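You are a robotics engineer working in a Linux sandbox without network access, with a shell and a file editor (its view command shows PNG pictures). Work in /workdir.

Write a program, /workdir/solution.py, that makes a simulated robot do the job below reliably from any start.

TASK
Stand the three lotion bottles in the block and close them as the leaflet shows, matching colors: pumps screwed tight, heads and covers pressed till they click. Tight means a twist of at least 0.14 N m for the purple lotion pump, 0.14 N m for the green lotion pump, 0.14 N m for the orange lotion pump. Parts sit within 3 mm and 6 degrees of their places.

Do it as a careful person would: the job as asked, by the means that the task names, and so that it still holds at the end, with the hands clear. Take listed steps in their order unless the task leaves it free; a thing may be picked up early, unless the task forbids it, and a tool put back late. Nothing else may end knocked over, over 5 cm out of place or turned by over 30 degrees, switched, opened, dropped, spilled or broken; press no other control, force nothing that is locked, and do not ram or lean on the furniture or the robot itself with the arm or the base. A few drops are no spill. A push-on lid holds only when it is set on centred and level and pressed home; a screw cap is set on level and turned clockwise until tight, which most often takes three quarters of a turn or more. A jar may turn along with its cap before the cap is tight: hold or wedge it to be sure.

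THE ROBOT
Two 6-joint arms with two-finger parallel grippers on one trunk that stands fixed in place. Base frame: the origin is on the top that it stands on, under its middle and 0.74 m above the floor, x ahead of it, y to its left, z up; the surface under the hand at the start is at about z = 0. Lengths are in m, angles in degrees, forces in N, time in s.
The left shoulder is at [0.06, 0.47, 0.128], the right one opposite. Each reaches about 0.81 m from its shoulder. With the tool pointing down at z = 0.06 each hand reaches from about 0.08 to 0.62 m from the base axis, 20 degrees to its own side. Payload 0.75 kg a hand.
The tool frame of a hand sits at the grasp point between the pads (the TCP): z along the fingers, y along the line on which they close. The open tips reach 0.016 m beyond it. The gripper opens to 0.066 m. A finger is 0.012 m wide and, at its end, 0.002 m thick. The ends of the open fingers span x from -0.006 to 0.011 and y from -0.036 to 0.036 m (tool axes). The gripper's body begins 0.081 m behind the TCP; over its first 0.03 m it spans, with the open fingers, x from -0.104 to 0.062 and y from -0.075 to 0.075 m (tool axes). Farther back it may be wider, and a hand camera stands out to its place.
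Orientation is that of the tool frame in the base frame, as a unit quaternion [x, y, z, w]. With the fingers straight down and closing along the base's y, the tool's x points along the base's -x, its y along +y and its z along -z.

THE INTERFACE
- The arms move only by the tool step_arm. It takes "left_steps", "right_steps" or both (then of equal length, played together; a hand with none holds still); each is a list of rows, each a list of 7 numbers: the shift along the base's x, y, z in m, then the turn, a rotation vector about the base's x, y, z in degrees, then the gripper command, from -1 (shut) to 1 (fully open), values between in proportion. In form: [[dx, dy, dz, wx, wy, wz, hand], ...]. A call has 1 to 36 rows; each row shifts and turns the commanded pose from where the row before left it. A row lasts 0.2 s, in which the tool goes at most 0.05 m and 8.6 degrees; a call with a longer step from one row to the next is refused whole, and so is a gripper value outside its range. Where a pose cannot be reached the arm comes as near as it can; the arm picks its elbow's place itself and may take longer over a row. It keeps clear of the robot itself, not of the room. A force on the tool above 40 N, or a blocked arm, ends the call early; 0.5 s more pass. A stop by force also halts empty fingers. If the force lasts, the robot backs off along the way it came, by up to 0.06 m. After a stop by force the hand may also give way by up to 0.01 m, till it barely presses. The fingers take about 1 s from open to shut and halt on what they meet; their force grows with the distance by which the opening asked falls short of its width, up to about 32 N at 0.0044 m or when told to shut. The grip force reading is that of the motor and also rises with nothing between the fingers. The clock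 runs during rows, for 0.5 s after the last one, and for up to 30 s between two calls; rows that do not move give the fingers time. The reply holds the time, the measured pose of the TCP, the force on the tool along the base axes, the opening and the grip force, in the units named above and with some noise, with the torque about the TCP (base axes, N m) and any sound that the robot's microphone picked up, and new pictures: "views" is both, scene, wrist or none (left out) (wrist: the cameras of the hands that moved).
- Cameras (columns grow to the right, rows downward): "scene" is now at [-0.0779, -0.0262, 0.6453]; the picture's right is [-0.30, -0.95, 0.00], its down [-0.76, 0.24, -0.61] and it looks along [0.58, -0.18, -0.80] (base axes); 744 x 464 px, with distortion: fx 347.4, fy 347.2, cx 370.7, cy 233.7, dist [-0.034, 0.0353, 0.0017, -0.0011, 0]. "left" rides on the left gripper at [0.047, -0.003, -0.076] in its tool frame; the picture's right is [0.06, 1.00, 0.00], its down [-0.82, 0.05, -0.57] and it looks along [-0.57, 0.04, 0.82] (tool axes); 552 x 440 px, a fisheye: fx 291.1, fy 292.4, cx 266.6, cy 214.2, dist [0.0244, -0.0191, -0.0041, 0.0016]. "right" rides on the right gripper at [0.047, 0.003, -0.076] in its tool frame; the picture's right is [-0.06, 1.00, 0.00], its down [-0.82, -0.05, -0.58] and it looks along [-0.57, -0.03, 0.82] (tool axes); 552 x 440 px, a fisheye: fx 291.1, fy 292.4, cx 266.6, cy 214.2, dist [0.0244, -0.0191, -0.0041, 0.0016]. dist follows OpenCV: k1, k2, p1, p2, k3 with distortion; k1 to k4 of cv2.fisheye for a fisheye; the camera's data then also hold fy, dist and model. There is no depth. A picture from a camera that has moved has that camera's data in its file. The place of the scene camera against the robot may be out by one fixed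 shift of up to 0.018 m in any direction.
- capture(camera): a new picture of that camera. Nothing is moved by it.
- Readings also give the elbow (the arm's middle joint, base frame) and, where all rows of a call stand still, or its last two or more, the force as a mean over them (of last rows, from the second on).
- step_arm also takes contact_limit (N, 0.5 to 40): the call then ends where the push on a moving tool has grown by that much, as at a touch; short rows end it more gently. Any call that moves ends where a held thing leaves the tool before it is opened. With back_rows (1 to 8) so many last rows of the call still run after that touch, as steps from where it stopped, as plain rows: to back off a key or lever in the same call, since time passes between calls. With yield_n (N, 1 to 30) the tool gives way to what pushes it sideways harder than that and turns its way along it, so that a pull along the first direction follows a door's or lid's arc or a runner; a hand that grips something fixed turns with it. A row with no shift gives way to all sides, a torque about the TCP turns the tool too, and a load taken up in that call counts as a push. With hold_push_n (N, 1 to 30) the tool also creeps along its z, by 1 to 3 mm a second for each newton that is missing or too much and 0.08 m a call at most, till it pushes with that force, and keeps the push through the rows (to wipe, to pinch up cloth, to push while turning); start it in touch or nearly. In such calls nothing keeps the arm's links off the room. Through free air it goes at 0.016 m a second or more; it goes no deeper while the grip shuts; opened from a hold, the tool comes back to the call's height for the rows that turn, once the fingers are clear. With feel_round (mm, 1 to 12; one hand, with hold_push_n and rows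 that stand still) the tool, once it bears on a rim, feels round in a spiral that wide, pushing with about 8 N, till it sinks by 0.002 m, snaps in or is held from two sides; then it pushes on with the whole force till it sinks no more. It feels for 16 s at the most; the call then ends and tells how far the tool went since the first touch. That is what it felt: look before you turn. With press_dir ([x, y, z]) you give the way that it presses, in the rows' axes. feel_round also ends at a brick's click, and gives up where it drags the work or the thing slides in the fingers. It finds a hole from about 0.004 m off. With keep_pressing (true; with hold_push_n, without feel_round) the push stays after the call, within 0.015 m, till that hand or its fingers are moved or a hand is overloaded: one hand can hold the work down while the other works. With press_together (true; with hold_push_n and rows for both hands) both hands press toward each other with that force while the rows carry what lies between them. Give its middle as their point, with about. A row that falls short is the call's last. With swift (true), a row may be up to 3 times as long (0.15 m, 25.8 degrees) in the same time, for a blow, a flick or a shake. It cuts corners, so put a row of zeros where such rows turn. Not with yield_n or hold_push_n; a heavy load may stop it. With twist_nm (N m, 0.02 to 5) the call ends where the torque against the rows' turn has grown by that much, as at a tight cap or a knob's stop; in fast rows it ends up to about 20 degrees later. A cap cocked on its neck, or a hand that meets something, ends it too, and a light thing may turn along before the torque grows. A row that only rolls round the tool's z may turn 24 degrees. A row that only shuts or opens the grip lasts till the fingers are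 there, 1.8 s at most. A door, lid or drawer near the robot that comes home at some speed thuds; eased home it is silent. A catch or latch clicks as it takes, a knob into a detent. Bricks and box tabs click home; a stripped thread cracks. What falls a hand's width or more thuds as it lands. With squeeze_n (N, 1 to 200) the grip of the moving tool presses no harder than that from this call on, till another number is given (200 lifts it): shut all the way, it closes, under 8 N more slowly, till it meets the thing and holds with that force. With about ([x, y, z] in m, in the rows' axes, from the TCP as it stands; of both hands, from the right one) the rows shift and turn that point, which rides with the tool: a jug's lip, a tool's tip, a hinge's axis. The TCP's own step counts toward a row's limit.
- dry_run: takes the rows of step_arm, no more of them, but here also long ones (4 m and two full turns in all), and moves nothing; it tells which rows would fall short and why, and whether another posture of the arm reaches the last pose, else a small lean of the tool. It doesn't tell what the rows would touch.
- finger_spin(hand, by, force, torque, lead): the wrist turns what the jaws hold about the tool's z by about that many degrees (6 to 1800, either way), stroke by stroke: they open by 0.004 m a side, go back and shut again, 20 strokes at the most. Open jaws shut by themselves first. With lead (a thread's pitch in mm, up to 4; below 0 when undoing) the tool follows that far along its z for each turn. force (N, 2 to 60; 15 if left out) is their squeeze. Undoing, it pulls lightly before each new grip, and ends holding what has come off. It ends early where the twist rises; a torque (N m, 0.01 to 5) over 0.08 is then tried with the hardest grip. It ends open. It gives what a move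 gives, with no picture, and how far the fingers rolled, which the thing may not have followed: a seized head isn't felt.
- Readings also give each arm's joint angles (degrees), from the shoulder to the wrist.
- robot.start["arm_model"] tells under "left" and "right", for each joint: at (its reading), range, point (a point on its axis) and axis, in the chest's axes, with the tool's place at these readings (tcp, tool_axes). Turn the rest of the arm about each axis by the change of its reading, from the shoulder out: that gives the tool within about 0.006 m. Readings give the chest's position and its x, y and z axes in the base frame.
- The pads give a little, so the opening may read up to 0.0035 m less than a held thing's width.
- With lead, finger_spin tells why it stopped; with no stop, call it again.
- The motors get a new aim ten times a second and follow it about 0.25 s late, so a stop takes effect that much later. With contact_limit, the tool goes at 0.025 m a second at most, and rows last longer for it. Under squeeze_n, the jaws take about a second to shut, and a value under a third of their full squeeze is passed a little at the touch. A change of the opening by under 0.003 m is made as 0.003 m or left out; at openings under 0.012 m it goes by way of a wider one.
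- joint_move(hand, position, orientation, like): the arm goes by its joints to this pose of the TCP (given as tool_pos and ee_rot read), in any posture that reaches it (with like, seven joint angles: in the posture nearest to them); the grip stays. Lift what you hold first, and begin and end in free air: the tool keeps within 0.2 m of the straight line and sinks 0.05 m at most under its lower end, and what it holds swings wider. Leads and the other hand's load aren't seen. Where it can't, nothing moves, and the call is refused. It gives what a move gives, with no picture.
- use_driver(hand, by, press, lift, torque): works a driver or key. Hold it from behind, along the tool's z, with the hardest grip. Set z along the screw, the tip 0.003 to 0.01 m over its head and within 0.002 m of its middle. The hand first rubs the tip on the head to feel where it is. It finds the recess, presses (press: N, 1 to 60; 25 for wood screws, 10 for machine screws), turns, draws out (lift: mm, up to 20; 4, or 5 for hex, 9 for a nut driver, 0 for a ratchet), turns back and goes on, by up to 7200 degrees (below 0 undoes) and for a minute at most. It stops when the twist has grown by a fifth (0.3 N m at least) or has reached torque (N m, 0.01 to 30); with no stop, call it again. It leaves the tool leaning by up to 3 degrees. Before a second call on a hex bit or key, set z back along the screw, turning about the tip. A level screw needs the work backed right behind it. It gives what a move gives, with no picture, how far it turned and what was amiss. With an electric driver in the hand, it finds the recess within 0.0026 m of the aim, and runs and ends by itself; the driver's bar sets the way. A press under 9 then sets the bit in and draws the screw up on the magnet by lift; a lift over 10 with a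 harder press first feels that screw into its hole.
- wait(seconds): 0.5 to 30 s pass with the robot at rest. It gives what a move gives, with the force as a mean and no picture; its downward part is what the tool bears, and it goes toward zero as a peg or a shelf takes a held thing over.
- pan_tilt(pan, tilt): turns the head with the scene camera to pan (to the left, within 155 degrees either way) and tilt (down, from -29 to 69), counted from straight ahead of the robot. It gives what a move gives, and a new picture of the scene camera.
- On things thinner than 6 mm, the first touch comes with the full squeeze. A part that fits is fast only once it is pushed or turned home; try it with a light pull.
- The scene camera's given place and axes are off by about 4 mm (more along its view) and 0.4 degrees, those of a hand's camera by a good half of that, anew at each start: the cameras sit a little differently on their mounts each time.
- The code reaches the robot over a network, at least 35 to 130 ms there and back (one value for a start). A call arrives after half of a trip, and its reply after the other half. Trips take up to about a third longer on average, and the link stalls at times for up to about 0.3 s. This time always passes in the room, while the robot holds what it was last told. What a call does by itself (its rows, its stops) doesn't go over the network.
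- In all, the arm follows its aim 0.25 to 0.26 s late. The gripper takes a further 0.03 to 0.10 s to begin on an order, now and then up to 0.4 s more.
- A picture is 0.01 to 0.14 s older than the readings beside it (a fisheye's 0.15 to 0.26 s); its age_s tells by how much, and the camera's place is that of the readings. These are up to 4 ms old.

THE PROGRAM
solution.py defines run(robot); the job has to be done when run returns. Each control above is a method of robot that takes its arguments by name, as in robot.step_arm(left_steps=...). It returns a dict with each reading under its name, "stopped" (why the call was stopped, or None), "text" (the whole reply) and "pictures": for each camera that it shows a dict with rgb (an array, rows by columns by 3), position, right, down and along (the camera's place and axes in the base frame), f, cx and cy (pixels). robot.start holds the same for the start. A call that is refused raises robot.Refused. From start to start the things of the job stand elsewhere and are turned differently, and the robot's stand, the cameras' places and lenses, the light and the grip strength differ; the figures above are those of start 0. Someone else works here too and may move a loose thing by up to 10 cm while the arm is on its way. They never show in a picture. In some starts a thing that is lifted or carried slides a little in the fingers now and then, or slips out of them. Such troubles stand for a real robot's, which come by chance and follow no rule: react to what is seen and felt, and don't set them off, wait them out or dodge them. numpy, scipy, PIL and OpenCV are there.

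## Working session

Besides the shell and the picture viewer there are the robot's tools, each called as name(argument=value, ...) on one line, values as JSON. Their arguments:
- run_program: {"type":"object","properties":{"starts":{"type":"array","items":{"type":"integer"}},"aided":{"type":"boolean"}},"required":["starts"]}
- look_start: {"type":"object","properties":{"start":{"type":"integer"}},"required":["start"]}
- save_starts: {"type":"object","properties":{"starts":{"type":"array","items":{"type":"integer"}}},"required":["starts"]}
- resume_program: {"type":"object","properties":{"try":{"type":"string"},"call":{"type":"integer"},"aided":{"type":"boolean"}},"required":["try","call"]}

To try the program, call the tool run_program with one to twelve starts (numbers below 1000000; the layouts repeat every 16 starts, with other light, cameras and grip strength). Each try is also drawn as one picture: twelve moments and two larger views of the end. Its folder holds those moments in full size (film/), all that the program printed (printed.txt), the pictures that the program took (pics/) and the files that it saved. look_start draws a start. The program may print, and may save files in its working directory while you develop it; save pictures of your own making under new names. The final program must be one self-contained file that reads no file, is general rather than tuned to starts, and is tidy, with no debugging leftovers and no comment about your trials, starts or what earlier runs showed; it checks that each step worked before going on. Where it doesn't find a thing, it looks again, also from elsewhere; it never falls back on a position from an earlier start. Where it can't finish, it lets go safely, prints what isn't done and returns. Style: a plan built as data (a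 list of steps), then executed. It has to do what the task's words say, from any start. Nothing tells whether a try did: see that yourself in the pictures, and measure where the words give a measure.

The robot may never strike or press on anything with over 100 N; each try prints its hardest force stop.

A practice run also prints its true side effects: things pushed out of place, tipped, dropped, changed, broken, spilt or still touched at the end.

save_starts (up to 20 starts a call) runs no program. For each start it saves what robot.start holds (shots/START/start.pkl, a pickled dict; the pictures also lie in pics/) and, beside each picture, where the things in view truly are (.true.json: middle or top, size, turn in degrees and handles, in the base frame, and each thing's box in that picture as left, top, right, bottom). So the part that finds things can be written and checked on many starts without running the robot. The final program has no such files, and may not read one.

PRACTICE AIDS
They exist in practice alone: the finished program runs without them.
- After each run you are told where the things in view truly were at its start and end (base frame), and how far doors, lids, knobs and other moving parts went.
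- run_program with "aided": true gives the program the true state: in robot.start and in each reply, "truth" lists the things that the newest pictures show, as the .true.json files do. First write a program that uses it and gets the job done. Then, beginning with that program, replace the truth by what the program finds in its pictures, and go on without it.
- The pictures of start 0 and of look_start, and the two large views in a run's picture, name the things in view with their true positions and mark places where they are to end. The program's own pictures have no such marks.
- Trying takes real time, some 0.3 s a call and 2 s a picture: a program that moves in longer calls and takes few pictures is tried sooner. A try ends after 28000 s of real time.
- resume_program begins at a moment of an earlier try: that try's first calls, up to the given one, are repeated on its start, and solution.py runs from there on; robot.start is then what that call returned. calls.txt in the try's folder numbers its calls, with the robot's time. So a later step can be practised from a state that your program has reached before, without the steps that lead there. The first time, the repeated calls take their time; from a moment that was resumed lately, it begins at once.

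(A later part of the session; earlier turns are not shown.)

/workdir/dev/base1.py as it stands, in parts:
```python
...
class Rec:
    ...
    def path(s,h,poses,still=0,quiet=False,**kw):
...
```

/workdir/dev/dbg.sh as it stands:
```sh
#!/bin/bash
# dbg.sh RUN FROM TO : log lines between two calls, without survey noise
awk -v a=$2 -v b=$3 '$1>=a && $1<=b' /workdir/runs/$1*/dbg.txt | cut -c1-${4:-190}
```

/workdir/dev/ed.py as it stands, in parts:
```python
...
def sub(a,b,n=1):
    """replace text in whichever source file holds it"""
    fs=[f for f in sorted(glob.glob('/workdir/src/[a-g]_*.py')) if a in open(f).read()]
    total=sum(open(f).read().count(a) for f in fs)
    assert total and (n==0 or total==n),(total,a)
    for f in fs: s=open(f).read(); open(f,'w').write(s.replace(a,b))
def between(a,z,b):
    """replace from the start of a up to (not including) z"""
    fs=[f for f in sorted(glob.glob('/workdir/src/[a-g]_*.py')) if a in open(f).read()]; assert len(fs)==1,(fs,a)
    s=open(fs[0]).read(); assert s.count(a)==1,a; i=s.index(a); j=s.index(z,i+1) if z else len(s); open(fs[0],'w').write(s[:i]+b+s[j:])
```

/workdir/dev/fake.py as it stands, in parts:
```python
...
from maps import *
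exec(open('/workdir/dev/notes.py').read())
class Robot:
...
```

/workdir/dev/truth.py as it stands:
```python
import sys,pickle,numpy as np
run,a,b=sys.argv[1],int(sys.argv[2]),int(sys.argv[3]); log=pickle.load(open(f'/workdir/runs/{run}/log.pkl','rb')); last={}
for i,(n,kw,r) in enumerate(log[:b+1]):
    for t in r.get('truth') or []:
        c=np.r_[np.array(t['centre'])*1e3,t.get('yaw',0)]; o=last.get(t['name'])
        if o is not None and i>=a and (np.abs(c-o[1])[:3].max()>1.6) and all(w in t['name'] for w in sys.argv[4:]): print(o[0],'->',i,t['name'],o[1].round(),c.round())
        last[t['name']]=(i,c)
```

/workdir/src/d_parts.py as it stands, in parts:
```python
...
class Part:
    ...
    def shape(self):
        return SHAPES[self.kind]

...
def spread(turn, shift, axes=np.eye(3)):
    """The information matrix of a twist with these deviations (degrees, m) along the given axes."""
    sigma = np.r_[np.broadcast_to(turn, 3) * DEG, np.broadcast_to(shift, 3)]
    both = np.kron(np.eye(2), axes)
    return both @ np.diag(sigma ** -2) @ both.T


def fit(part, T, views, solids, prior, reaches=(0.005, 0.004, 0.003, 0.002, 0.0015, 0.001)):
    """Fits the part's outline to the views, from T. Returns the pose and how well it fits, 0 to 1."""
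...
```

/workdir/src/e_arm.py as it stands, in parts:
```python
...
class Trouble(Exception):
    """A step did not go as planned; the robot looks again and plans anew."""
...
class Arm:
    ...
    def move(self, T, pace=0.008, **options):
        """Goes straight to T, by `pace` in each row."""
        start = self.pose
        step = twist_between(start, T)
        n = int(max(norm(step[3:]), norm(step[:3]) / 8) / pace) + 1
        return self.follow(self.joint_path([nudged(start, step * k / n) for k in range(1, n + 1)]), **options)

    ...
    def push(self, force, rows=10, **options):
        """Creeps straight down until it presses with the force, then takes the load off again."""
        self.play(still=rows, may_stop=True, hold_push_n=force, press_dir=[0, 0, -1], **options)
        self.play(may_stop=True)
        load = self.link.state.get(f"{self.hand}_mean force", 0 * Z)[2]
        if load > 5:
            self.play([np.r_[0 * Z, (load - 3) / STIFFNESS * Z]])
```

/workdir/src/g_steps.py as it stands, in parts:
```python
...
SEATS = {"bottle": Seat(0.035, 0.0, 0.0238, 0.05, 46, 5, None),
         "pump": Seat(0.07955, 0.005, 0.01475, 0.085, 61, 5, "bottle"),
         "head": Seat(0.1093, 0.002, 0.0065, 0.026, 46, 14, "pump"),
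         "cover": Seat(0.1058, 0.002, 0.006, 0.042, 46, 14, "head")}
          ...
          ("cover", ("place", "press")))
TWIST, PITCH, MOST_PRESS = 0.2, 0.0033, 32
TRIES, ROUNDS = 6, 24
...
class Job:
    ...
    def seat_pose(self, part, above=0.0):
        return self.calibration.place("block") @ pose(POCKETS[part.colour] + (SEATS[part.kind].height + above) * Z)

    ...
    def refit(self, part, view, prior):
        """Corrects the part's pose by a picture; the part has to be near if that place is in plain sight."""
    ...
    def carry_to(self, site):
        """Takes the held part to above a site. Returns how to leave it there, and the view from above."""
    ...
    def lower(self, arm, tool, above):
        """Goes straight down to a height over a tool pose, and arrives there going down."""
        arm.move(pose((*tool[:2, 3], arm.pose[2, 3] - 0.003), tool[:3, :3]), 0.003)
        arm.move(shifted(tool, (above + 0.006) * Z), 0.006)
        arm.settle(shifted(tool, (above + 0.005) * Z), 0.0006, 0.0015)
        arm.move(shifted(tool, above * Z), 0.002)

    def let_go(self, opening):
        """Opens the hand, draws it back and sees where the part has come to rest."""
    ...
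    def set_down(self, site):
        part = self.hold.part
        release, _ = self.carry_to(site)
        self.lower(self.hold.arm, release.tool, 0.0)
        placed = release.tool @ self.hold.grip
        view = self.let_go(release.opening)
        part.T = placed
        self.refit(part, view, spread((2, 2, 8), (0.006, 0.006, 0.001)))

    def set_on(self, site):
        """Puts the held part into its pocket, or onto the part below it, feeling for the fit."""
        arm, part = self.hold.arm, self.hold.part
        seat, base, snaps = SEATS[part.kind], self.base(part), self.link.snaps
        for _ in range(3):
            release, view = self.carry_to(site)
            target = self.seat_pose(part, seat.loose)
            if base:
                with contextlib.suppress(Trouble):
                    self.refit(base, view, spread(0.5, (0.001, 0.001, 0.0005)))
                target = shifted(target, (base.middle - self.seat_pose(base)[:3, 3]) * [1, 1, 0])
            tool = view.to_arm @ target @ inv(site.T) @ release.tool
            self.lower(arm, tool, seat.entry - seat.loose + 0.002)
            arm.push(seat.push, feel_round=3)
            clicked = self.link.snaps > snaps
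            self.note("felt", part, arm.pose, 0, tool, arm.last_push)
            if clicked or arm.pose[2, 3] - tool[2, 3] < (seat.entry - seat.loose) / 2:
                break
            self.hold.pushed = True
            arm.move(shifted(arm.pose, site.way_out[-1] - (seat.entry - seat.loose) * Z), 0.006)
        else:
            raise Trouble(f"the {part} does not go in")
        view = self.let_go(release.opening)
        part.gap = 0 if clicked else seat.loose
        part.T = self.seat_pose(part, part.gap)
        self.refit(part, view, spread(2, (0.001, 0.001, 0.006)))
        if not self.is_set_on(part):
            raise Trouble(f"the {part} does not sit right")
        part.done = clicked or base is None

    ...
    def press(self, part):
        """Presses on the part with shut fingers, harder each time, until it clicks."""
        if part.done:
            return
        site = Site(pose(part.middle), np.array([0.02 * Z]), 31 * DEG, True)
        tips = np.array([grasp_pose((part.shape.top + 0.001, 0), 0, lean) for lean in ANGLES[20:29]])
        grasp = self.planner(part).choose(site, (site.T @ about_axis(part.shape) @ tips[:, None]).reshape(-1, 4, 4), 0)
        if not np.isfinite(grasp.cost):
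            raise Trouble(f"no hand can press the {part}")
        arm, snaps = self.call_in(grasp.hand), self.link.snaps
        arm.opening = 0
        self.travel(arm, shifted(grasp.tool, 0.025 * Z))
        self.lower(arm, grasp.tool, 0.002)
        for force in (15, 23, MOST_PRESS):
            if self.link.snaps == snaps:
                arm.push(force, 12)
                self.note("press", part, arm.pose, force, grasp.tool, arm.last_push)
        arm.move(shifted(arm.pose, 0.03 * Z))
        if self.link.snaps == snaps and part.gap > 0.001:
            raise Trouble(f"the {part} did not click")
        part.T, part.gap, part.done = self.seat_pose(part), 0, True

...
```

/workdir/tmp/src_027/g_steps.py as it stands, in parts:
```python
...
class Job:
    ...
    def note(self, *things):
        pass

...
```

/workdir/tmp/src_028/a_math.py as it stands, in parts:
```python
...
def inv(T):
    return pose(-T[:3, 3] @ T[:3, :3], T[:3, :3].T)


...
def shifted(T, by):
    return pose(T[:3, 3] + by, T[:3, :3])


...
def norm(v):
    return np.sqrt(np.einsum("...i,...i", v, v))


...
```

```bash
cd /workdir && cat runs/031_start112*/printed.txt | cut -c1-200 | head -60; grep -n "trouble in\|=====" runs/031_start112*/dbg.txt | grep -v "in execute" | cut -c1-140 | head -120
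```

```text
Looking again: the green pump sits badly in the fingers.
Looking again: the green pump sits badly in the fingers.
Looking again: the purple head is not where it should be.
Looking again: the green head is not where it should be.
Looking again: no hand can take the purple head.
Looking again: no hand can take the green head.
Looking again: no hand can take the purple head.
Looking again: no hand can take the green head.
Looking again: no hand can take the purple head.
Looking again: no hand can take the green head.
Looking again: no hand can take the purple head.
Looking again: no hand can take the green head.
Looking again: no hand can take the purple head.
Looking again: no hand can take the green head.
Not done: purple head, green head, purple cover, green cover.
cpu 222 calls 1282
58:49 t145 ===== place green bottle
96:89 t252 ===== place orange bottle
154:152 t405 ===== place purple bottle
193:188 t506 ===== place orange pump
234:221 t588 ===== screw orange pump
279:261 t688 ===== place green pump
306:287    trouble in carry_to : the green pump sits badly in the fingers
322:303    trouble in travel : the left arm has no free way
369:338 t904 ===== place purple pump
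416:382 t1017 ===== screw purple pump
462:424 t1121 ===== place green pump
490:453    trouble in carry_to : the green pump sits badly in the fingers
533:497    trouble in travel : the right arm has no free way
552:505 t1349 ===== place green pump
577:533 t1410 ===== screw green pump
622:577 t1515 ===== place purple head
657:606    trouble in travel : the left arm has no free way
677:626    trouble in travel : the right arm has no free way
702:640 t1696 ===== place green head
787:710 t1917 ===== place orange head
812:736 t1978 ===== press orange head
820:747 t1996 ===== place purple head
821:747    trouble in route : no hand can take the purple head
836:762    trouble in travel : the left arm has no free way
856:782    trouble in travel : the right arm has no free way
873:790 t2115 ===== place green head
874:790    trouble in route : no hand can take the green head
882:798    trouble in travel : the left arm has no free way
926:835 t2245 ===== place purple head
927:835    trouble in route : no hand can take the purple head
941:849    trouble in travel : the left arm has no free way
979:879 t2370 ===== place green head
980:879    trouble in route : no hand can take the green head
988:887    trouble in travel : the left arm has no free way
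1032:924 t2500 ===== place purple head
1033:924    trouble in route : no hand can take the purple head
1086:970 t2630 ===== place green head
1087:970    trouble in route : no hand can take the green head
1140:1018 t2766 ===== place purple head
1141:1018    trouble in route : no hand can take the purple head
1194:1065 t2897 ===== place green head
1195:1065    trouble in route : no hand can take the green head
1248:1112 t3029 ===== place purple head
1249:1112    trouble in route : no hand can take the purple head
1302:1158 t3160 ===== place green head
1303:1158    trouble in route : no hand can take the green head
1311:1166    trouble in travel : the left arm has no free way
1355:1202 t3286 ===== place orange cover
1380:1222 t3335 ===== press orange cover
```

```bash
cd /workdir && sh dev/dbg.sh 031_start112 577 604 230; sh dev/dbg.sh 031_start112 640 668 230; python3 dev/truth.py 031_start112 590 606 purple head | cut -c1-200; python3 dev/truth.py 031_start112 655 668 green head | cut -c1-200
```

```text
577    move [0.3 -0.7 1.2][-0.2 0.2 -0.0] [6.1, 8.6, 2.8]
577 t1515 ===== place purple head
577 route purple head left lean 14 w17 o35 c0.08  -> seat
578    travel right [300.0 -420.0 250.0] [0.6 2.0 -4.6][0.2 0.3 0.5]
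579    travel left [206.0 -110.7 68.8] [0.1 0.8 1.9][-0.2 0.1 -0.1]
580    look 1 bl 62/67 bo 10/10 ra 18/33 stray [0.1 -0.1 0.1][0.0 -0.0 -0.0]
580 refit purple head q0.72 [-0.1 0.2 -0.2][-0.0 -0.0 -0.1]
581    move [-0.5 -0.6 2.7][-0.2 -0.0 0.1] [-2.0, 6.4, 0.4]
581    settle 0 [-0.5 -0.6 2.7][-0.2 -0.0 0.1]
582    move [-0.0 -2.2 5.1][-0.8 -0.3 0.2] [-0.8, 5.2, 0.4]
583    settle 1 [-0.6 0.4 -0.9][-0.6 -0.2 0.1]
585    move [0.3 -2.5 5.9][-0.8 -0.2 -0.3] [0.4, -0.2, -2.6]
586    look 1 bl 51/63 bo 8/8 ra 9/18 stray [0.1 -0.1 0.1][-0.0 -0.0 -0.0]
586 hold purple head q0.59 tool axes [-0.3 0.0 0.3][-0.0 -0.1 0.0] w15.8
587    travel left [356.0 77.2 167.9] [0.2 -0.1 -1.5][0.2 0.4 0.2]
588    look 1 bl 129/135 bo 49/49 stray [-0.1 -0.0 -0.1][0.0 -0.0 -0.0]
588 hold purple head q0.56 tool axes [0.0 -0.0 0.2][0.0 -0.1 -0.0] w15.8
588 release lean 15 c0.07 q [55.2 17.3 80.8 -4.7 66.3 -6.6]
588 refit purple pump q0.47 [0.2 0.1 0.0][-0.0 0.0 -0.0]
589    move [0.8 -0.6 -0.5][0.1 0.1 -0.0] [3.6, -5.0, 1.1]
590    move [0.2 0.5 -0.7][0.0 -0.1 0.0] [3.5, -4.4, 0.4]
590    settle 0 [0.2 0.5 0.3][0.0 -0.1 0.0]
591    move [-0.5 1.2 0.5][0.0 0.0 0.1] [0.8, -1.2, 1.6]
593 t1562 felt purple head 0 [-3.5 6.5 -10.0][-1.0 -1.1 0.8] F [-1.5, 1.6, -0.8] T [-0.12, -0.07, -0.03] heard None | stopped in row 10 (left hand): it sank and bears again, or is held from two sides; the commanded pose is now the
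595    move [-0.4 0.2 -1.0][-0.0 0.1 -0.1] [-0.1, -0.8, -2.3]
596    look 1 bl 133/142 bo 58/58 ra 14/14 stray [0.1 -0.0 -0.1][0.0 -0.0 -0.0]
596 refit purple head q0.14 [-0.1 -0.1 1.2][0.0 0.1 0.0]
596    trouble in execute : the purple head is not where it should be
597    move [-0.4 -0.1 -1.8][-0.1 -0.0 0.1] [0.0, -0.3, -2.3]
598    travel left [300.0 420.0 250.0] [1.4 -0.9 -0.7][0.1 0.5 -0.0]
601    travel left [418.8 120.1 190.0] [-1.1 2.7 3.2][-0.3 -0.5 0.4]
602    look 1 bl 244/257 bo 36/36 ra 1/1 stray [0.0 -0.0 -0.0][-0.0 -0.0 -0.0]
603    travel left [257.8 35.6 190.0] [0.9 -1.0 0.4][0.1 -0.1 -0.4]
604    look 1 bl 208/211 bo 58/58 ra 11/12 stray [-0.1 -0.1 -0.1][-0.0 0.0 -0.0]
640    travel right [300.0 -420.0 250.0] [1.8 0.4 -2.1][-0.3 0.4 0.6]
640 confirm purple cover q0.67 [-0.1 0.0 0.3][0.2 0.3 0.1]
640 confirm purple head q0.27 [-1.5 3.4 2.4][1.7 2.2 -0.2]
640 confirm purple pump q0.49 [0.1 0.4 0.3][1.3 -0.2 -0.7]
640 confirm green cover q0.75 [0.1 0.0 0.1][0.5 -0.0 -0.9]
640 confirm green head q0.78 [-0.1 -0.2 0.1][0.4 0.8 0.5]
640 confirm green pump q0.78 [-0.3 -0.1 0.4][-0.0 -0.1 -0.9]
640 confirm orange cover q0.78 [0.0 -0.0 0.1][0.2 -0.2 -0.2]
640 confirm orange head q0.69 [0.2 0.0 -0.0][0.3 0.2 0.2]
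640 confirm orange pump q0.78 [0.2 -0.1 0.1][-0.1 -0.2 -0.2]
640 found purple head q0.44 m0.0 [313.8 94.3 15.9] tilt 74
640 ##### surveyed
640 t1696 ===== place green head
640 route green head left lean 14 w17 o35 c0.01  -> seat
641    travel left [187.5 168.6 69.1] [-0.6 1.0 -1.6][-0.2 -0.0 0.3]
642    look 1 bl 61/76 bo 26/26 ra 44/71 stray [0.2 -0.0 0.1][0.0 -0.0 0.0]
642 refit green head q0.75 [0.2 -0.1 -0.2][-0.0 0.0 -0.1]
643    move [-0.4 -0.2 0.0][0.1 0.3 0.1] [-1.9, 2.8, 0.1]
643    settle 0 [-0.4 -0.2 0.0][0.1 0.3 0.1]
644    move [0.1 0.5 1.1][-0.5 -0.1 -0.3] [-0.2, -1.5, 2.2]
645    settle 1 [0.2 -0.6 0.8][0.1 0.2 0.1]
647    move [-0.2 -0.5 0.8][-0.1 0.0 -0.3] [0.4, 0.1, -3.0]
648    look 1 bl 25/26 bo 22/22 ra 39/57 stray [0.1 -0.0 0.0][-0.0 -0.0 -0.0]
648 hold green head q0.62 tool axes [-0.3 0.1 0.3][-0.0 -0.1 0.0] w15.8
649    travel left [357.0 -9.6 169.8] [-0.2 0.4 0.2][0.2 -0.1 0.1]
650    look 1 bl 114/117 bo 45/45 ra 19/23 stray [-0.0 -0.1 -0.1][0.0 -0.0 -0.0]
650 hold green head q0.61 tool axes [-0.0 -0.1 0.3][0.0 -0.1 -0.0] w15.8
650 release lean 15 c0.12 q [61.1 34.1 53.1 -6.7 77.4 -0.4]
650 refit green pump q0.53 [-0.0 -0.1 0.1][-0.0 0.0 -0.0]
651    move [0.8 -0.4 2.5][0.0 -0.2 0.1] [-3.1, 5.7, -1.2]
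652    move [-1.4 0.0 -1.1][-0.2 -0.0 0.2] [5.4, -7.7, 1.7]
653    settle 1 [-0.3 0.0 0.5][-0.5 -0.1 0.3]
654    move [1.5 0.1 -1.4][0.0 0.2 -0.3] [-1.3, 0.4, 3.5]
656 t1753 felt green head 0 [5.6 -7.4 -0.4][-1.0 -0.7 0.3] F [0.1, -1.8, 2.5] T [0.04, 0.01, -0.01] heard None | stopped in row 10 (left hand): it sank and bears again, or is held from two sides; the commanded pose is now the meas
658    move [-0.6 0.6 -1.5][0.3 0.0 0.0] [0.0, -0.2, -2.1]
659    look 1 bl 116/121 bo 49/49 ra 35/42 stray [-0.1 -0.1 -0.0][0.0 -0.0 -0.0]
659 refit green head q0.05 [0.0 -0.0 0.7][-0.0 0.0 -0.0]
659    trouble in execute : the green head is not where it should be
660    travel left [300.0 420.0 250.0] [2.0 -1.2 0.1][-0.1 -0.2 -0.2]
663    travel left [407.9 196.7 190.0] [-2.6 3.4 0.3][0.2 0.1 0.4]
664    look 1 bl 162/182 bo 30/30 stray [0.0 0.1 -0.0][0.0 -0.0 0.0]
665    travel left [271.8 25.0 190.0] [0.2 -1.3 -0.2][0.1 -0.4 -0.5]
666    look 1 bl 206/208 bo 60/60 ra 31/33 stray [0.0 0.1 -0.1][0.0 0.0 0.0]
667    travel left [306.9 131.3 200.0] [-1.3 -2.1 0.1][-0.3 -0.0 -0.1]
668    look 1 bl 139/142 bo 60/60 stray [0.0 0.1 -0.2][0.0 0.0 0.0]
589 -> 590 purple pump head [352.  80. 151.  21.] [352.  81. 143.  21.]
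590 -> 591 purple pump head [352.  81. 143.  21.] [351.  81. 139.  21.]
591 -> 592 purple pump head [351.  81. 139.  21.] [351.  81. 131.  18.]
654 -> 655 green pump head [359. -15. 137.  31.] [360. -18. 133.  32.]
656 -> 657 green pump head [360. -18. 133.  32.] [ 360.  -50.   29. -102.]
```

```bash
cd /workdir && sh dev/dbg.sh 031_start112 261 289 230; python3 dev/truth.py 031_start112 268 290 green pump | cut -c1-200
```

```text
261    move [0.7 -0.5 2.3][0.1 -0.3 -0.4] [-1.2, -1.0, -2.7]
261 t688 ===== place green pump
261 route green pump right lean 31 w30 o37 c0.62  -> seat
262    travel right [467.8 -131.5 69.5] [0.0 -0.7 0.4][0.1 -0.2 -0.0]
263    look 1 bl 22/28 bo 44/45 ra 7/9 stray [0.1 0.0 0.2][0.0 0.0 -0.0]
263 refit green pump q0.98 [-0.2 2.6 0.5][-0.2 -0.4 0.1]
264    move [2.2 -1.1 -0.3][0.2 0.4 -0.1] [2.6, 0.7, 1.5]
265    settle 1 [0.8 0.9 -0.8][0.1 0.3 0.0]
266    move [-1.2 -0.0 0.9][-0.2 0.1 0.2] [7.4, 3.4, -0.5]
270    settle 4 [0.7 0.3 0.9][0.1 -0.2 -0.3]
272    move [0.7 0.0 3.1][0.3 -0.6 0.1] [-0.9, -0.8, -2.6]
273    look 1 bl 8/17 bo 38/38 ra 12/14 stray [0.2 0.0 0.1][0.0 0.0 -0.0]
273 hold green pump q0.99 tool axes [0.3 0.3 -0.1][0.3 0.1 0.5] w29.3
274    travel right [345.7 -5.7 188.3] [1.2 -1.9 -1.3][0.2 -0.0 -0.4]
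275    look 1 bl 100/102 bo 30/30 ra 38/39 stray [0.1 0.0 0.1][-0.0 -0.0 0.0]
275 hold green pump q0.73 tool axes [0.3 0.1 -0.3][-0.0 0.1 -0.0] w29.3
275 release lean -60 c0.76 q [75.0 35.1 64.3 -55.8 87.6 -80.9]
275 refit green bottle q0.66 [0.7 -0.8 0.1][0.2 0.1 -0.0]
276    move [-2.7 2.3 -3.0][-0.2 0.0 0.4] [-0.4, 2.6, 1.9]
277    move [0.6 0.8 0.6][-0.1 -0.1 0.3] [-0.6, 2.5, 1.7]
280    settle 3 [0.1 -0.4 0.8][-0.3 0.2 -0.0]
281    move [0.1 0.6 -0.9][-0.4 -0.4 -0.0] [-1.6, 1.2, 3.9]
284 t750 felt green pump 0 [1.7 -3.8 6.3][-0.3 -1.7 1.7] F [1.9, 8.3, 8.9] T [0.01, -0.05, -0.09] heard None | None
285    move [-1.5 -4.1 3.4][0.4 0.9 -0.4] [0.0, -1.4, -2.6]
286    travel right [345.8 -5.7 187.9] [-0.1 0.0 -2.7][-0.4 0.1 0.1]
287    look 1 bl 88/90 bo 29/29 ra 43/45 stray [0.1 -0.0 0.0][-0.0 -0.0 0.0]
287 hold green pump q0.57 tool axes [0.4 0.0 0.1][-0.0 -0.3 -0.0] w28.8
287 hold green pump q0.76 tool axes [1.0 0.1 -3.3][0.0 -6.4 0.0] w28.8
287    trouble in carry_to : the green pump sits badly in the fingers
287    trouble in execute : the green pump sits badly in the fingers
288    look 1 bl 94/95 bo 31/31 ra 42/45 stray [0.1 0.0 0.0][-0.0 -0.0 0.0]
288 hold green pump q0.76 tool axes [0.0 0.1 -0.1][-0.0 0.0 -0.1] w28.8
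289    travel right [220.0 1.0 68.9] [-1.3 1.5 -1.0][0.3 0.3 0.3]
271 -> 272 green lotion pump [ 430. -108.   25. -112.] [ 431. -108.   63. -120.]
273 -> 274 green lotion pump [ 431. -108.   64. -120.] [355. -11. 164. 160.]
275 -> 276 green lotion pump [355. -11. 164. 160.] [357.  -9. 158. 161.]
276 -> 277 green lotion pump [357.  -9. 158. 161.] [360. -11. 103. 161.]
278 -> 279 green lotion pump [360. -11. 103. 161.] [359. -12. 100. 161.]
279 -> 280 green lotion pump [359. -12. 100. 161.] [359. -12. 102. 160.]
280 -> 281 green lotion pump [359. -12. 102. 160.] [360. -11.  96. 161.]
281 -> 282 green lotion pump [360. -11.  96. 161.] [353. -13.  94. 157.]
284 -> 285 green lotion pump [353. -14.  93. 157.] [352. -17. 167. 156.]
285 -> 286 green lotion pump [352. -17. 167. 156.] [351.  -9. 164. 155.]
288 -> 289 green lotion pump [351.  -9. 164. 155.] [207.  18.  58.  29.]
289 -> 290 green lotion pump [207.  18.  58.  29.] [209.  16.  25.  30.]
```

```bash
cd /workdir && sh dev/dbg.sh 031_start125 495 522 200 | grep -v " look \|settle [0-9]"; python3 dev/truth.py 031_start125 510 522 orange | cut -c1-200; sh dev/dbg.sh 031_start125 725 750 200| grep -v " look \|settle [0-9]"; python3 dev/truth.py 031_start125 725 752 orange | cut -c1-200
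```

```text
495    travel right [300.0 -420.0 250.0] [-0.8 2.9 -5.2][-0.1 0.1 0.5]
495 confirm purple cover q0.66 [-0.0 -0.2 0.0][0.2 -0.1 0.2]
495 confirm purple head q0.00 [0.0 0.0 0.0][0.0 0.0 0.0]
495 confirm purple pump q0.76 [-0.3 -0.0 0.4][-0.2 -0.2 -0.4]
495 confirm green cover q0.63 [0.1 -0.2 -0.2][-0.1 -0.1 0.7]
495 confirm green head q0.77 [-0.2 -0.3 0.2][0.5 -0.6 0.4]
495 confirm green pump q0.80 [-0.1 -0.0 0.3][0.2 -0.4 -0.2]
495 confirm orange cover q0.74 [0.2 -0.2 -0.3][0.5 0.1 -2.7]
495 confirm orange head q0.57 [-0.9 0.7 -0.2][2.6 0.8 -0.0]
495 confirm orange pump q0.72 [-0.0 -0.1 0.5][-0.1 0.0 0.1]
495 found purple head q0.66 m1.0 [250.1 -5.2 18.9] tilt 2
495 ##### surveyed
495 t1489 ===== place orange head
495 route orange head right lean 7 w17 o35 c0.01  -> seat
496    travel right [194.0 -14.8 69.6] [1.1 -1.3 1.4][0.4 0.2 -0.4]
497 refit orange head q0.63 [0.2 -0.2 -0.1][0.0 0.0 0.1]
498    move [-1.1 -0.1 -0.7][-0.2 -0.0 0.3] [-0.9, 0.7, 1.5]
499    move [-1.4 -0.1 0.4][0.0 -0.1 0.1] [0.7, 0.3, 2.1]
502    move [1.4 1.3 6.5][0.7 -0.5 0.2] [-0.4, 0.4, -2.5]
503 hold orange head q0.49 tool axes [-0.0 0.2 0.1][0.0 -0.2 -0.0] w15.8
504    travel right [329.0 -5.3 168.1] [-0.2 -0.5 -1.1][0.1 -0.2 -0.2]
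505 hold orange head q0.53 tool axes [0.1 0.0 0.3][-0.0 -0.1 0.0] w15.8
505 release lean 8 c0.04 q [61.9 31.3 57.5 -4.2 81.9 -0.5]
505 refit orange pump q0.38 [0.0 -0.2 0.0][0.0 -0.0 0.0]
506    move [0.2 0.2 1.5][0.1 0.2 -0.3] [4.5, 6.8, 1.9]
507    move [-0.1 -0.9 1.6][0.0 0.1 -0.0] [3.3, 5.7, 0.8]
515    move [1.1 -0.4 -1.3][0.0 -0.2 0.0] [-2.1, -3.9, 2.4]
517 t1542 felt orange head 0 [0.5 -7.6 -2.0][1.0 0.0 -0.0] F [-1.4, -1.0, -0.1] T [0.13, -0.1, 0.01] heard None | stopped in row 10 (right hand): it sank and bears again, or is held from two sides; th
519    move [-0.9 0.1 -1.8][-0.2 0.0 0.1] [0.3, -0.5, -2.4]
520 refit orange head q0.04 [-0.0 0.0 0.0][-0.0 -0.0 -0.0]
520    trouble in execute : the orange head is not where it should be
521    travel right [300.0 -420.0 250.0] [2.8 0.5 0.4][-0.4 0.4 0.2]
510 -> 511 orange pump head [322. -16. 142.  42.] [324. -14. 148.  42.]
511 -> 512 orange pump head [324. -14. 148.  42.] [323. -16. 140.  42.]
512 -> 513 orange pump head [323. -16. 140.  42.] [322. -15. 145.  42.]
513 -> 514 orange pump head [322. -15. 145.  42.] [323. -15. 143.  42.]
514 -> 515 orange pump head [323. -15. 143.  42.] [324. -16. 137.  42.]
515 -> 516 orange lotion bottle [325. -10.  63. -87.] [327. -11.  64. -89.]
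515 -> 516 orange lotion pump [325. -10.  81. -76.] [327. -11.  82. -78.]
515 -> 516 orange pump head [324. -16. 137.  42.] [326. -17. 132.  29.]
517 -> 518 orange lotion pump [327. -12.  82. -78.] [325. -11.  81. -77.]
517 -> 518 orange pump head [326. -18. 133.  29.] [322. -16. 131.  31.]
725 found purple head q0.55 m1.0 [320.7 167.6 132.2] tilt 48
725 ##### surveyed
725 t2146 ===== place orange head
725 route orange head right lean 29 w17 o35 c0.16  -> seat
726    travel left [300.0 420.0 250.0] [0.6 -0.9 -0.6][0.2 0.4 -0.5]
727    travel right [313.6 -29.9 177.0] [-1.0 -1.4 0.1][0.1 -0.2 -0.1]
728 refit orange head q0.74 [-0.1 -0.7 -0.1][0.1 -0.0 0.2]
729    move [-1.1 0.5 2.2][0.4 -0.1 -0.0] [-1.7, -3.6, -0.7]
730    move [0.0 1.8 1.2][0.0 0.1 -0.1] [-1.9, -3.3, 0.1]
734    move [1.7 0.4 2.1][0.2 -0.4 0.3] [0.1, 0.2, -3.7]
735 hold orange head q0.44 tool axes [-0.1 0.1 -0.0][0.0 0.0 0.0] w15.8
736    travel right [331.0 -10.5 167.2] [-0.3 -0.3 0.9][-0.1 -0.1 0.2]
737 hold orange head q0.43 tool axes [-0.2 0.1 0.1][0.0 -0.1 0.0] w15.8
737 release lean -15 c0.24 q [56.2 33.2 54.9 10.1 86.3 105.7]
737 refit orange pump q0.21 [-0.1 -0.0 0.0][0.0 -0.0 -0.0]
738    move [-0.9 0.2 -1.2][-0.1 0.1 0.0] [1.1, 1.3, 1.6]
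739    move [-0.2 0.3 6.9][0.7 0.0 0.1] [3.5, 6.2, 3.8]
744    trouble in settle : the right hand could not be brought into place
744    trouble in execute : the right hand could not be brought into place
745 hold orange head q0.42 tool axes [-0.4 0.1 -0.1][-0.0 -0.1 -0.0] w15.6
746    travel right [202.4 -6.4 65.2] [1.5 1.4 0.4][0.5 0.2 -0.3]
747    move [0.2 0.0 0.4][-0.3 0.4 -0.1] [1.3, 0.6, 5.9]
749    move [-1.0 0.4 2.2][0.3 -0.1 0.3] [-2.6, -6.4, -0.6]
733 -> 734 orange lotion bottle [325. -11.  63. -89.] [327.  -9. 100. -89.]
733 -> 734 orange lotion pump [325. -11.  81. -77.] [327. -10. 118. -77.]
733 -> 734 orange pump head [323. -15. 131.  32.] [325. -15. 169.  32.]
735 -> 736 orange lotion bottle [327.  -9. 101. -89.] [ 341.   -9.   87. -126.]
735 -> 736 orange lotion pump [327. -10. 119. -77.] [ 341.   -9.  105. -114.]
735 -> 736 orange pump head [325. -15. 169.  32.] [326. -11. 156. -71.]
737 -> 738 orange pump head [326. -11. 156. -71.] [325. -10. 152. -71.]
745 -> 746 orange pump head [326. -10. 151. -71.] [199. -13.  54.  40.]
746 -> 747 orange pump head [199. -13.  54.  40.] [198. -15.  19.  41.]
```

```bash
cd /workdir && cat > tmp/felt.py <<'EOF'
import glob, re, numpy as np, collections
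d=collections.defaultdict(list)
for f in sorted(glob.glob('runs/02[0-9]_*/dbg.txt')):
    for l in open(f):
        m=re.search(r'felt (\w+) (\w+) 0 \[([^\]]*)\]\[([^\]]*)\].*heard (\w+)',l)
        if m:
            v=np.array(m.group(3).split(),float)
            d[m.group(2)].append((f.split('/')[1],l.split()[0],np.hypot(*v[:2]),v[2],m.group(5)))
for k,v in d.items():
    a=np.array([x[2:4] for x in v])
    print(k,len(v),'lateral pct',np.percentile(a[:,0],[50,90,99,100]).round(1),'dz',np.percentile(a[:,1],[0,1,10,50,90,99,100]).round(1), 'snaps',sum(x[4]=='snap' for x in v))
    print('   ',[(x[0],x[1],round(x[2],1),x[3],x[4]) for x in v if x[2]>4.2 or x[3]<-4.5 or x[3]>3])
EOF
python3 tmp/felt.py
```

```text
bottle 120 lateral pct [1.7 2.6 3.5 4.2] dz [-2.4 -2.3 -1.5 -0.7  0.1 14.3 18.7] snaps 0
    [('024_start25', '109', np.float64(0.5), np.float64(5.0), 'None'), ('025_start34', '127', np.float64(3.0), np.float64(18.7), 'None'), ('025_start34', '139', np.float64(1.0), np.float64(16.5), 'None'), ('025_start40', '104', np.float64(2.6), np.float64(3.7), 'None'), ('029_start111', '72', np.float64(2.1), np.float64(5.0), 'None'), ('029_start98', '164', np.float64(4.2), np.float64(-0.5), 'None')]
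pump 114 lateral pct [1.6 3.8 5.2 7.6] dz [-4.8 -2.7 -0.7  0.4  1.8  2.8  3.2] snaps 0
    [('023_start13', '227', np.float64(5.1), np.float64(-0.9), 'None'), ('024_start19', '342', np.float64(7.6), np.float64(2.7), 'None'), ('024_start25', '309', np.float64(4.2), np.float64(0.3), 'None'), ('025_start34', '269', np.float64(4.5), np.float64(1.2), 'None'), ('025_start38', '484', np.float64(4.2), np.float64(1.2), 'None'), ('025_start39', '281', np.float64(4.5), np.float64(1.9), 'None'), ('026_start39', '170', np.float64(5.0), np.float64(-1.3), 'None'), ('026_start39', '233', np.float64(5.2), np.float64(0.9), 'None'), ('027_start49', '234', np.float64(3.8), np.float64(-4.8), 'None'), ('027_start50', '325', np.float64(2.7), np.float64(3.2), 'None')]
head 94 lateral pct [1.4 3.7 6.4 6.9] dz [-8.  -6.  -2.5 -1.2  0.3  3.9  4.1] snaps 65
    [('023_start13', '481', np.float64(3.5), np.float64(-8.0), 'snap'), ('024_start25', '640', np.float64(6.4), np.float64(-1.3), 'snap'), ('025_start34', '998', np.float64(5.0), np.float64(-1.4), 'snap'), ('025_start39', '1072', np.float64(1.6), np.float64(-4.7), 'snap'), ('025_start40', '1416', np.float64(5.0), np.float64(0.1), 'snap'), ('025_start42', '1216', np.float64(6.3), np.float64(-0.8), 'snap'), ('025_start42', '1235', np.float64(5.0), np.float64(-0.7), 'snap'), ('025_start44', '858', np.float64(6.9), np.float64(-1.4), 'snap'), ('025_start44', '908', np.float64(0.6), np.float64(3.9), 'None'), ('025_start44', '924', np.float64(0.9), np.float64(-5.8), 'None'), ('029_start102', '476', np.float64(2.3), np.float64(4.1), 'None')]
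cover 90 lateral pct [1.5 3.1 4.3 6. ] dz [-2.  -1.7 -1.2 -0.5  0.1  0.7  1.1] snaps 37
    [('029_start101', '464', np.float64(6.0), np.float64(0.2), 'snap')]
```

```bash
cd /workdir && cat dev/ed.py dev/notes.py dev/tail.py build.sh | head -170; grep -n "felt" runs/02[0-9]_*/dbg.txt | grep "head 0" | grep "heard None" | sed 's/F \[.*heard/heard/' | cut -c1-120
```

```text
import glob
def sub(a,b,n=1):
    """replace text in whichever source file holds it"""
    fs=[f for f in sorted(glob.glob('/workdir/src/[a-g]_*.py')) if a in open(f).read()]
    total=sum(open(f).read().count(a) for f in fs)
    assert total and (n==0 or total==n),(total,a)
    for f in fs: s=open(f).read(); open(f,'w').write(s.replace(a,b))
def between(a,z,b):
    """replace from the start of a up to (not including) z"""
    fs=[f for f in sorted(glob.glob('/workdir/src/[a-g]_*.py')) if a in open(f).read()]; assert len(fs)==1,(fs,a)
    s=open(fs[0]).read(); assert s.count(a)==1,a; i=s.index(a); j=s.index(z,i+1) if z else len(s); open(fs[0],'w').write(s[:i]+b+s[j:])


def install_notes(out, count, keep=None):
    import builtins
    def f(v, k=1e3): return "[" + " ".join("%.1f" % x for x in np.asarray(v) * k) + "]"
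    def tw(A, B): t = twist_between(A, B); return f(t[3:]) + f(t[:3], 1 / DEG)
    def say(*a): builtins.print(count(), *a, file=out)
    def note(self, what, part, *a):
        if keep: keep(self, what, part, *a)
        t = "t%.0f" % self.link.state["time"]
        if what == "step": say(t, "=====", a[0], part)
        elif what in ("refit", "confirm"): say(what, part, "q%.2f" % a[1], tw(part.T, a[0]))
        elif what == "found": say(what, part, "q%.2f m%.1f" % (a[1], a[2]), f(part.middle), "tilt %.0f" % (np.arccos(min(part.T[2, 2], 1)) / DEG))
        elif what == "hold": R = pose(turn=self.hold.arm.pose[:3, :3].T); say(what, part, "q%.2f" % a[1], "tool axes", tw(R @ a[2], R @ a[0]), "w%.1f" % (self.hold.arm.width * 1e3))
        else:
            r = a[3]; h = [h for h in HANDS if norm(self.arms[h].pose[:3, 3] - a[0][:3, 3]) < .03][0]
            say(t, what, part, "%.0f" % a[1], tw(a[2], a[0]), "F", r[h + "_force"], "T", r[h + "_torque"], "heard", r.get("heard"), "|", str(r["stopped"])[:150])
    Job.note = note
    _play = getattr(Arm, "_play", None) or Arm.play; Arm._play = _play
    def play(self, *a, **k):
        r = _play(self, *a, **k)
        if "hold_push_n" in k: self.last_push = r
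        return r
    Arm.play = play
    def wrapm(cls, name, after):
        old = getattr(cls, "_" + name, None) or getattr(cls, name); setattr(cls, "_" + name, old)
        def g(self, *a, **k):
            n = count()
            try: r = old(self, *a, **k)
            except Trouble as e:
                say("   trouble in", name, ":", e); raise
            except Exception as e:
                import traceback; say("   ERROR trouble in", name, ":", traceback.format_exc()); raise
            after(self, r, count() - n, *a, **k); return r
        setattr(cls, name, g)
    L = lambda T: "%.0f" % (np.sign(-T[2, 0]) * np.arccos(min(1, -T[2, 2])) / DEG)
    wrapm(Arm, "settle", lambda s, r, n, T, *a, **k: say("   settle", n, tw(T, s.pose)))
    wrapm(Arm, "move", lambda s, r, n, T, *a, **k: say("   move", tw(T, s.pose), r[s.hand + "_force"]))
    wrapm(Job, "travel", lambda s, r, n, arm, T, *a, **k: say("   travel", arm.hand, f(T[:3, 3]), tw(T, arm.pose)))
    wrapm(Job, "look", lambda s, v, n, arm: say("   look", int(v.aligned), " ".join("%s %d/%d" % (k[:2], m.sum(), len(m)) for k, m in v.met.items() if len(m)), "stray", tw(arm.pose, v.to_arm @ arm.pose)))
    wrapm(Planner, "route", lambda s, r, n, *a, **k: say("route", s.part, r[1].hand, "lean", L(r[1].tool), "w%.0f o%.0f c%.2f" % (r[1].width * 1e3, r[1].opening * 1e3, r[1].cost), "slide" * (len(r[0].way_out) > 1), "-> seat" if r[2].seat else "-> " + f(r[2].T[:3, 3]) + " up%.0f" % r[2].T[2, 2]))
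    wrapm(Job, "carry_to", lambda s, r, n, site: say("release lean", L(r[0].tool), "c%.2f" % r[0].cost, "q", f(s.hold.arm.q, 1 / DEG)))
    wrapm(Job, "execute", lambda *a, **k: None); wrapm(Job, "survey", lambda *a, **k: say("##### surveyed"))
    wrapm(Planner, "stroke", lambda s, r, n, *a: say("strokeplan", r[0], "lean", L(r[1][0]), "count", len(r[1])))


# ---- dev only
import pickle as _pickle, traceback as _tb, time as _time, sys as _sys, zlib as _zlib
_OUT = None
class _Rec:
    def __init__(s, robot):
        s.r = robot; s.Refused = robot.Refused; s.start = robot.start; s.log = [("start", {}, s.strip(robot.start))]
    def strip(s, r):
        r = dict(r); r["pictures"] = {c: {k: v for k, v in p.items() if k != "rgb"} for c, p in (r.get("pictures") or {}).items()}; return r
    def __getattr__(s, name):
        def f(**kw):
            try: r = getattr(s.r, name)(**kw)
            except s.r.Refused as e:
                s.log.append((name, kw, {"refused": str(e)})); raise
            s.log.append((name, kw, s.strip(r)))
            if len(s.log) % 100 == 0: s.save()
            return r
        return f
    def save(s): _pickle.dump(s.log, open("log.pkl", "wb"))
_run = run
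def run(robot):
    global _OUT
    rec = _Rec(robot); _OUT = open("dbg.txt", "w", buffering=1)
    cases, raw = [], {}
    count = {c: len([1 for p in [robot.start] if c in p["pictures"]]) for c in ("left", "right", "scene")}
    _init, _fit = View.__init__, fit
    def init(s, c, p, q=None):
        _init(s, c, p, q); s.key = (c, sum(c in r.get("pictures", {}) for _, _, r in rec.log) - 1); s.picture = {k: v for k, v in p.items() if k != "rgb"}
    View.__init__ = init
    S = lambda l: [(s.T, s.half, s.round, s.colour) for s in l]
    def V(v):
        raw[v.key] = dict(camera=v.camera, picture=v.picture, q=v.q, usable=_zlib.compress(np.packbits(v.usable).tobytes()), white=v.white, screens=S(v.screens)); return v.key, v.T
    def fit2(part, T, vs, solids, prior, *a):
        r = _fit(part, T, vs, solids, prior, *a); f = _sys._getframe(1).f_code.co_name
        if f in ("refit", "confirm") or f == "<genexpr>" and _sys._getframe(2).f_code.co_name == "best_fit" and len(cases) < 1500:
            cases.append(dict(call=len(rec.log) - 1, what=f, colour=part.colour, kind=part.kind, T=T, views=[V(v) for v in vs], solids=S(solids), prior=prior, result=r))
        return r
    globals()["fit"] = fit2
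    states = []
    def keep(job, what, part, *a):
        if what == "step": states.append((len(rec.log) - 1, a[0], str(part), job.calibration.x.copy(), job.calibration.P.astype(np.float32), [(p.colour, p.kind, p.T, p.done) for p in job.parts.values()]))
    install_notes(_OUT, lambda: len(rec.log) - 1, keep)
    try: _run(rec)
    except Exception: _tb.print_exc(); _tb.print_exc(file=_OUT)
    finally: rec.save(); _pickle.dump((cases, raw, states), open("cases.pkl", "wb")); print("cpu %.0f calls %d" % (_time.process_time(), len(rec.log)))
#!/bin/bash
# build.sh [final]
cd /workdir
if [ "$1" = final ]; then cat src/[a-g]_*.py | grep -v '^ *self\.note(' > solution.py
else cat src/[a-g]_*.py dev/notes.py dev/tail.py > solution.py; fi
python3 -m py_compile solution.py && wc -l solution.py
runs/023_start13/dbg.txt:380:410 t1119 felt purple head 0 [-0.6 0.2 0.6][-0.2 -0.6 -0.2] heard None | None
runs/023_start13/dbg.txt:417:444 t1198 felt orange head 0 [-0.0 -0.5 -0.6][2.8 -1.5 -0.7] heard None | None
runs/025_start32/dbg.txt:1016:944 t2380 felt purple head 0 [-0.6 -1.1 1.2][-0.6 -0.8 0.6] heard None | None
runs/025_start32/dbg.txt:1080:1006 t2517 felt orange head 0 [0.2 -0.1 -0.4][0.0 -0.2 -0.1] heard None | None
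runs/025_start35/dbg.txt:1804:1576 t4015 felt purple head 0 [-1.9 0.1 -0.1][0.0 -0.9 0.2] heard None | None
runs/025_start37/dbg.txt:1318:1168 t3028 felt orange head 0 [-1.3 1.9 -0.6][-1.9 -1.7 0.0] heard None | None
runs/025_start38/dbg.txt:1814:1633 t4149 felt orange head 0 [-0.2 0.3 -0.1][-1.0 -1.0 0.2] heard None | None
runs/025_start44/dbg.txt:966:908 t2295 felt green head 0 [0.2 0.6 3.9][-0.9 -0.1 -0.1] heard None | None
runs/025_start44/dbg.txt:982:924 t2336 felt green head 0 [-0.3 0.8 -5.8][-2.3 -1.5 1.2] heard None | None
runs/025_start46/dbg.txt:1132:1029 t2608 felt purple head 0 [-0.0 -0.5 -0.3][-0.5 -0.2 -1.1] heard None | None
runs/026_start36/dbg.txt:409:350 t958 felt purple head 0 [1.0 -0.9 -1.9][-0.9 -0.6 -0.5] heard None | None
runs/026_start36/dbg.txt:445:385 t1035 felt orange head 0 [-0.5 0.2 -0.9][-0.3 -0.5 0.5] heard None | None
runs/026_start36/dbg.txt:532:465 t1249 felt green head 0 [-0.7 0.4 0.3][-2.6 -2.2 -0.4] heard None | None
runs/026_start47/dbg.txt:381:336 t966 felt green head 0 [0.7 -1.7 0.6][-2.2 -1.6 -0.8] heard None | None
runs/026_start47/dbg.txt:442:390 t1084 felt orange head 0 [-2.3 2.5 0.4][-0.8 -1.0 0.1] heard None | None
runs/027_start50/dbg.txt:433:413 t1149 felt purple head 0 [-1.6 0.8 1.1][-0.5 -0.6 0.0] heard None | None
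runs/027_start51/dbg.txt:498:454 t1192 felt green head 0 [-1.4 1.2 -0.2][-0.4 -1.0 -0.6] heard None | None
runs/027_start53/dbg.txt:415:384 t1026 felt orange head 0 [0.7 0.6 -0.3][-1.7 -1.1 0.5] heard None | None
runs/027_start54/dbg.txt:507:486 t1245 felt green head 0 [-0.1 1.8 0.9][1.4 -1.0 -0.5] heard None | None
runs/027_start56/dbg.txt:560:509 t1423 felt orange head 0 [0.2 -1.1 -0.6][-0.7 -0.3 0.2] heard None | None
runs/027_start57/dbg.txt:467:436 t1159 felt green head 0 [0.1 -0.5 -0.1][-0.7 -0.8 0.9] heard None | None
runs/027_start60/dbg.txt:435:423 t1100 felt purple head 0 [0.8 0.5 0.3][-0.8 -0.6 -0.1] heard None | None
runs/027_start60/dbg.txt:469:457 t1180 felt orange head 0 [-0.4 0.8 -1.0][0.3 -0.3 0.8] heard None | None
runs/029_start101/dbg.txt:391:358 t1008 felt purple head 0 [-0.0 0.8 0.4][-1.8 -1.9 -0.9] heard None | None
runs/029_start102/dbg.txt:432:403 t1068 felt purple head 0 [1.2 -0.3 -0.3][-0.5 -0.5 0.2] heard None | None
runs/029_start102/dbg.txt:514:476 t1235 felt green head 0 [1.2 2.0 4.1][1.7 -0.7 1.2] heard None | None
runs/029_start102/dbg.txt:525:487 t1268 felt green head 0 [1.1 1.4 -0.3][1.9 -0.8 -0.5] heard None | None
runs/029_start111/dbg.txt:397:360 t1020 felt green head 0 [-0.6 -0.6 -0.7][-0.3 -0.5 0.0] heard None | None
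runs/029_start98/dbg.txt:408:382 t1088 felt purple head 0 [-0.8 0.2 -0.1][-0.2 -0.7 0.7] heard None | None
```

```bash
cd /workdir && cat > tmp/e1.py <<'EOF'
import sys; sys.path.insert(0,'/workdir/dev')
from ed import *
sub("TWIST, PITCH, MOST_PRESS = 0.2, 0.0033, 32", "TWIST, PITCH, PRESSES = 0.2, 0.0033, (15, 23, 30)")
sub("for force in (15, 23, MOST_PRESS):", "for force in PRESSES:")
between('    def set_on(self, site):', '        view = self.let_go(release.opening)\n        part.gap', '''    def feel_in(self, tool):
        """Lowers the held part onto its seat and feels for the fit. Returns whether it went in."""
        arm, part, snaps = self.hold.arm, self.hold.part, self.link.snaps
        seat, self.hold.pushed = SEATS[part.kind], True
        rim = seat.entry - seat.loose
        try:
            self.lower(arm, tool, rim + 0.002)
        except Trouble:
            return False
        arm.push(seat.push, feel_round=3)
        self.note("felt", part, arm.pose, 0, tool, arm.last_push)
        miss = (arm.pose - tool)[:3, 3]
        return self.link.snaps > snaps or -0.007 < miss[2] < rim / 2 and norm(miss[:2]) < 0.6 * part.shape.half[0]

    def set_on(self, site):
        """Puts the held part into its pocket, or onto the part below it; if it catches, lifts it and aims again."""
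        arm, part = self.hold.arm, self.hold.part
        seat, base, snaps = SEATS[part.kind], self.base(part), self.link.snaps
        for _ in range(3):
            release, view = self.carry_to(site)
            target = self.seat_pose(part, seat.loose)
            if base:
                with contextlib.suppress(Trouble):
                    self.refit(base, view, spread(0.5, (0.001, 0.001, 0.0005)))
                target = shifted(target, (base.middle - self.seat_pose(base)[:3, 3]) * [1, 1, 0])
            tool = view.to_arm @ target @ inv(site.T) @ release.tool
            if self.feel_in(tool):
                break
            arm.move(shifted(arm.pose, site.way_out[-1] + (tool - arm.pose)[2, 3] * Z), 0.006)
        else:
            raise Trouble(f"the {part} does not go in")
        clicked = self.link.snaps > snaps
''')
EOF
python3 tmp/e1.py && ./build.sh && python3 dev/lint.py; grep -n "hold_push_n\|squeeze_n\|twist_nm\|feel_round\|contact_limit" src/*.py; sed -n '/def feel_in/,/def recover/p' src/g_steps.py; cat dev/allfake.sh
```

```text
2218 solution.py
unused local search_fixture score
unused local label_sign part
unused local run count
unused local strip s
never read attr _play
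line 2141 146
line 2142 181
line 2145 161
line 2168 204
line 2169 296
line 2170 135
line 2182 140
line 2201 154
line 2205 180
line 2208 130
line 2209 169
line 2214 204
line 2218 151
blank runs 0
src/e_arm.py:188:        self.play(still=rows, may_stop=True, hold_push_n=force, press_dir=[0, 0, -1], **options)
src/g_steps.py:312:        arm.set_jaws(0, squeeze_n=part.shape.squeeze)
src/g_steps.py:395:        arm.push(seat.push, feel_round=3)
src/g_steps.py:477:        reply = arm.play(twists, may_stop=True, twist_nm=TWIST, hold_push_n=3, press_dir=[0, 0, -1])
    def feel_in(self, tool):
        """Lowers the held part onto its seat and feels for the fit. Returns whether it went in."""
        arm, part, snaps = self.hold.arm, self.hold.part, self.link.snaps
        seat, self.hold.pushed = SEATS[part.kind], True
        rim = seat.entry - seat.loose
        try:
            self.lower(arm, tool, rim + 0.002)
        except Trouble:
            return False
        arm.push(seat.push, feel_round=3)
        self.note("felt", part, arm.pose, 0, tool, arm.last_push)
        miss = (arm.pose - tool)[:3, 3]
        return self.link.snaps > snaps or -0.007 < miss[2] < rim / 2 and norm(miss[:2]) < 0.6 * part.shape.half[0]

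    def set_on(self, site):
        """Puts the held part into its pocket, or onto the part below it; if it catches, lifts it and aims again."""
        arm, part = self.hold.arm, self.hold.part
        seat, base, snaps = SEATS[part.kind], self.base(part), self.link.snaps
        for _ in range(3):
            release, view = self.carry_to(site)
            target = self.seat_pose(part, seat.loose)
            if base:
                with contextlib.suppress(Trouble):
                    self.refit(base, view, spread(0.5, (0.001, 0.001, 0.0005)))
                target = shifted(target, (base.middle - self.seat_pose(base)[:3, 3]) * [1, 1, 0])
            tool = view.to_arm @ target @ inv(site.T) @ release.tool
            if self.feel_in(tool):
                break
            arm.move(shifted(arm.pose, site.way_out[-1] + (tool - arm.pose)[2, 3] * Z), 0.006)
        else:
            raise Trouble(f"the {part} does not go in")
        clicked = self.link.snaps > snaps
        view = self.let_go(release.opening)
        part.gap = 0 if clicked else seat.loose
        part.T = self.seat_pose(part, part.gap)
        self.refit(part, view, spread(2, (0.001, 0.001, 0.006)))
        if not self.is_set_on(part):
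            raise Trouble(f"the {part} does not sit right")
        part.done = clicked or base is None

    def recover(self):
export OMP_NUM_THREADS=1 OPENBLAS_NUM_THREADS=1
(timeout 550 python3 fake.py $1 > ../tmp/o1 2>&1 & timeout 550 python3 fake.py $2 > ../tmp/o2 2>&1; wait); cat ../tmp/o1 ../tmp/o2 | sed -z 's/All three bottles are closed.\n/ok/g'
```

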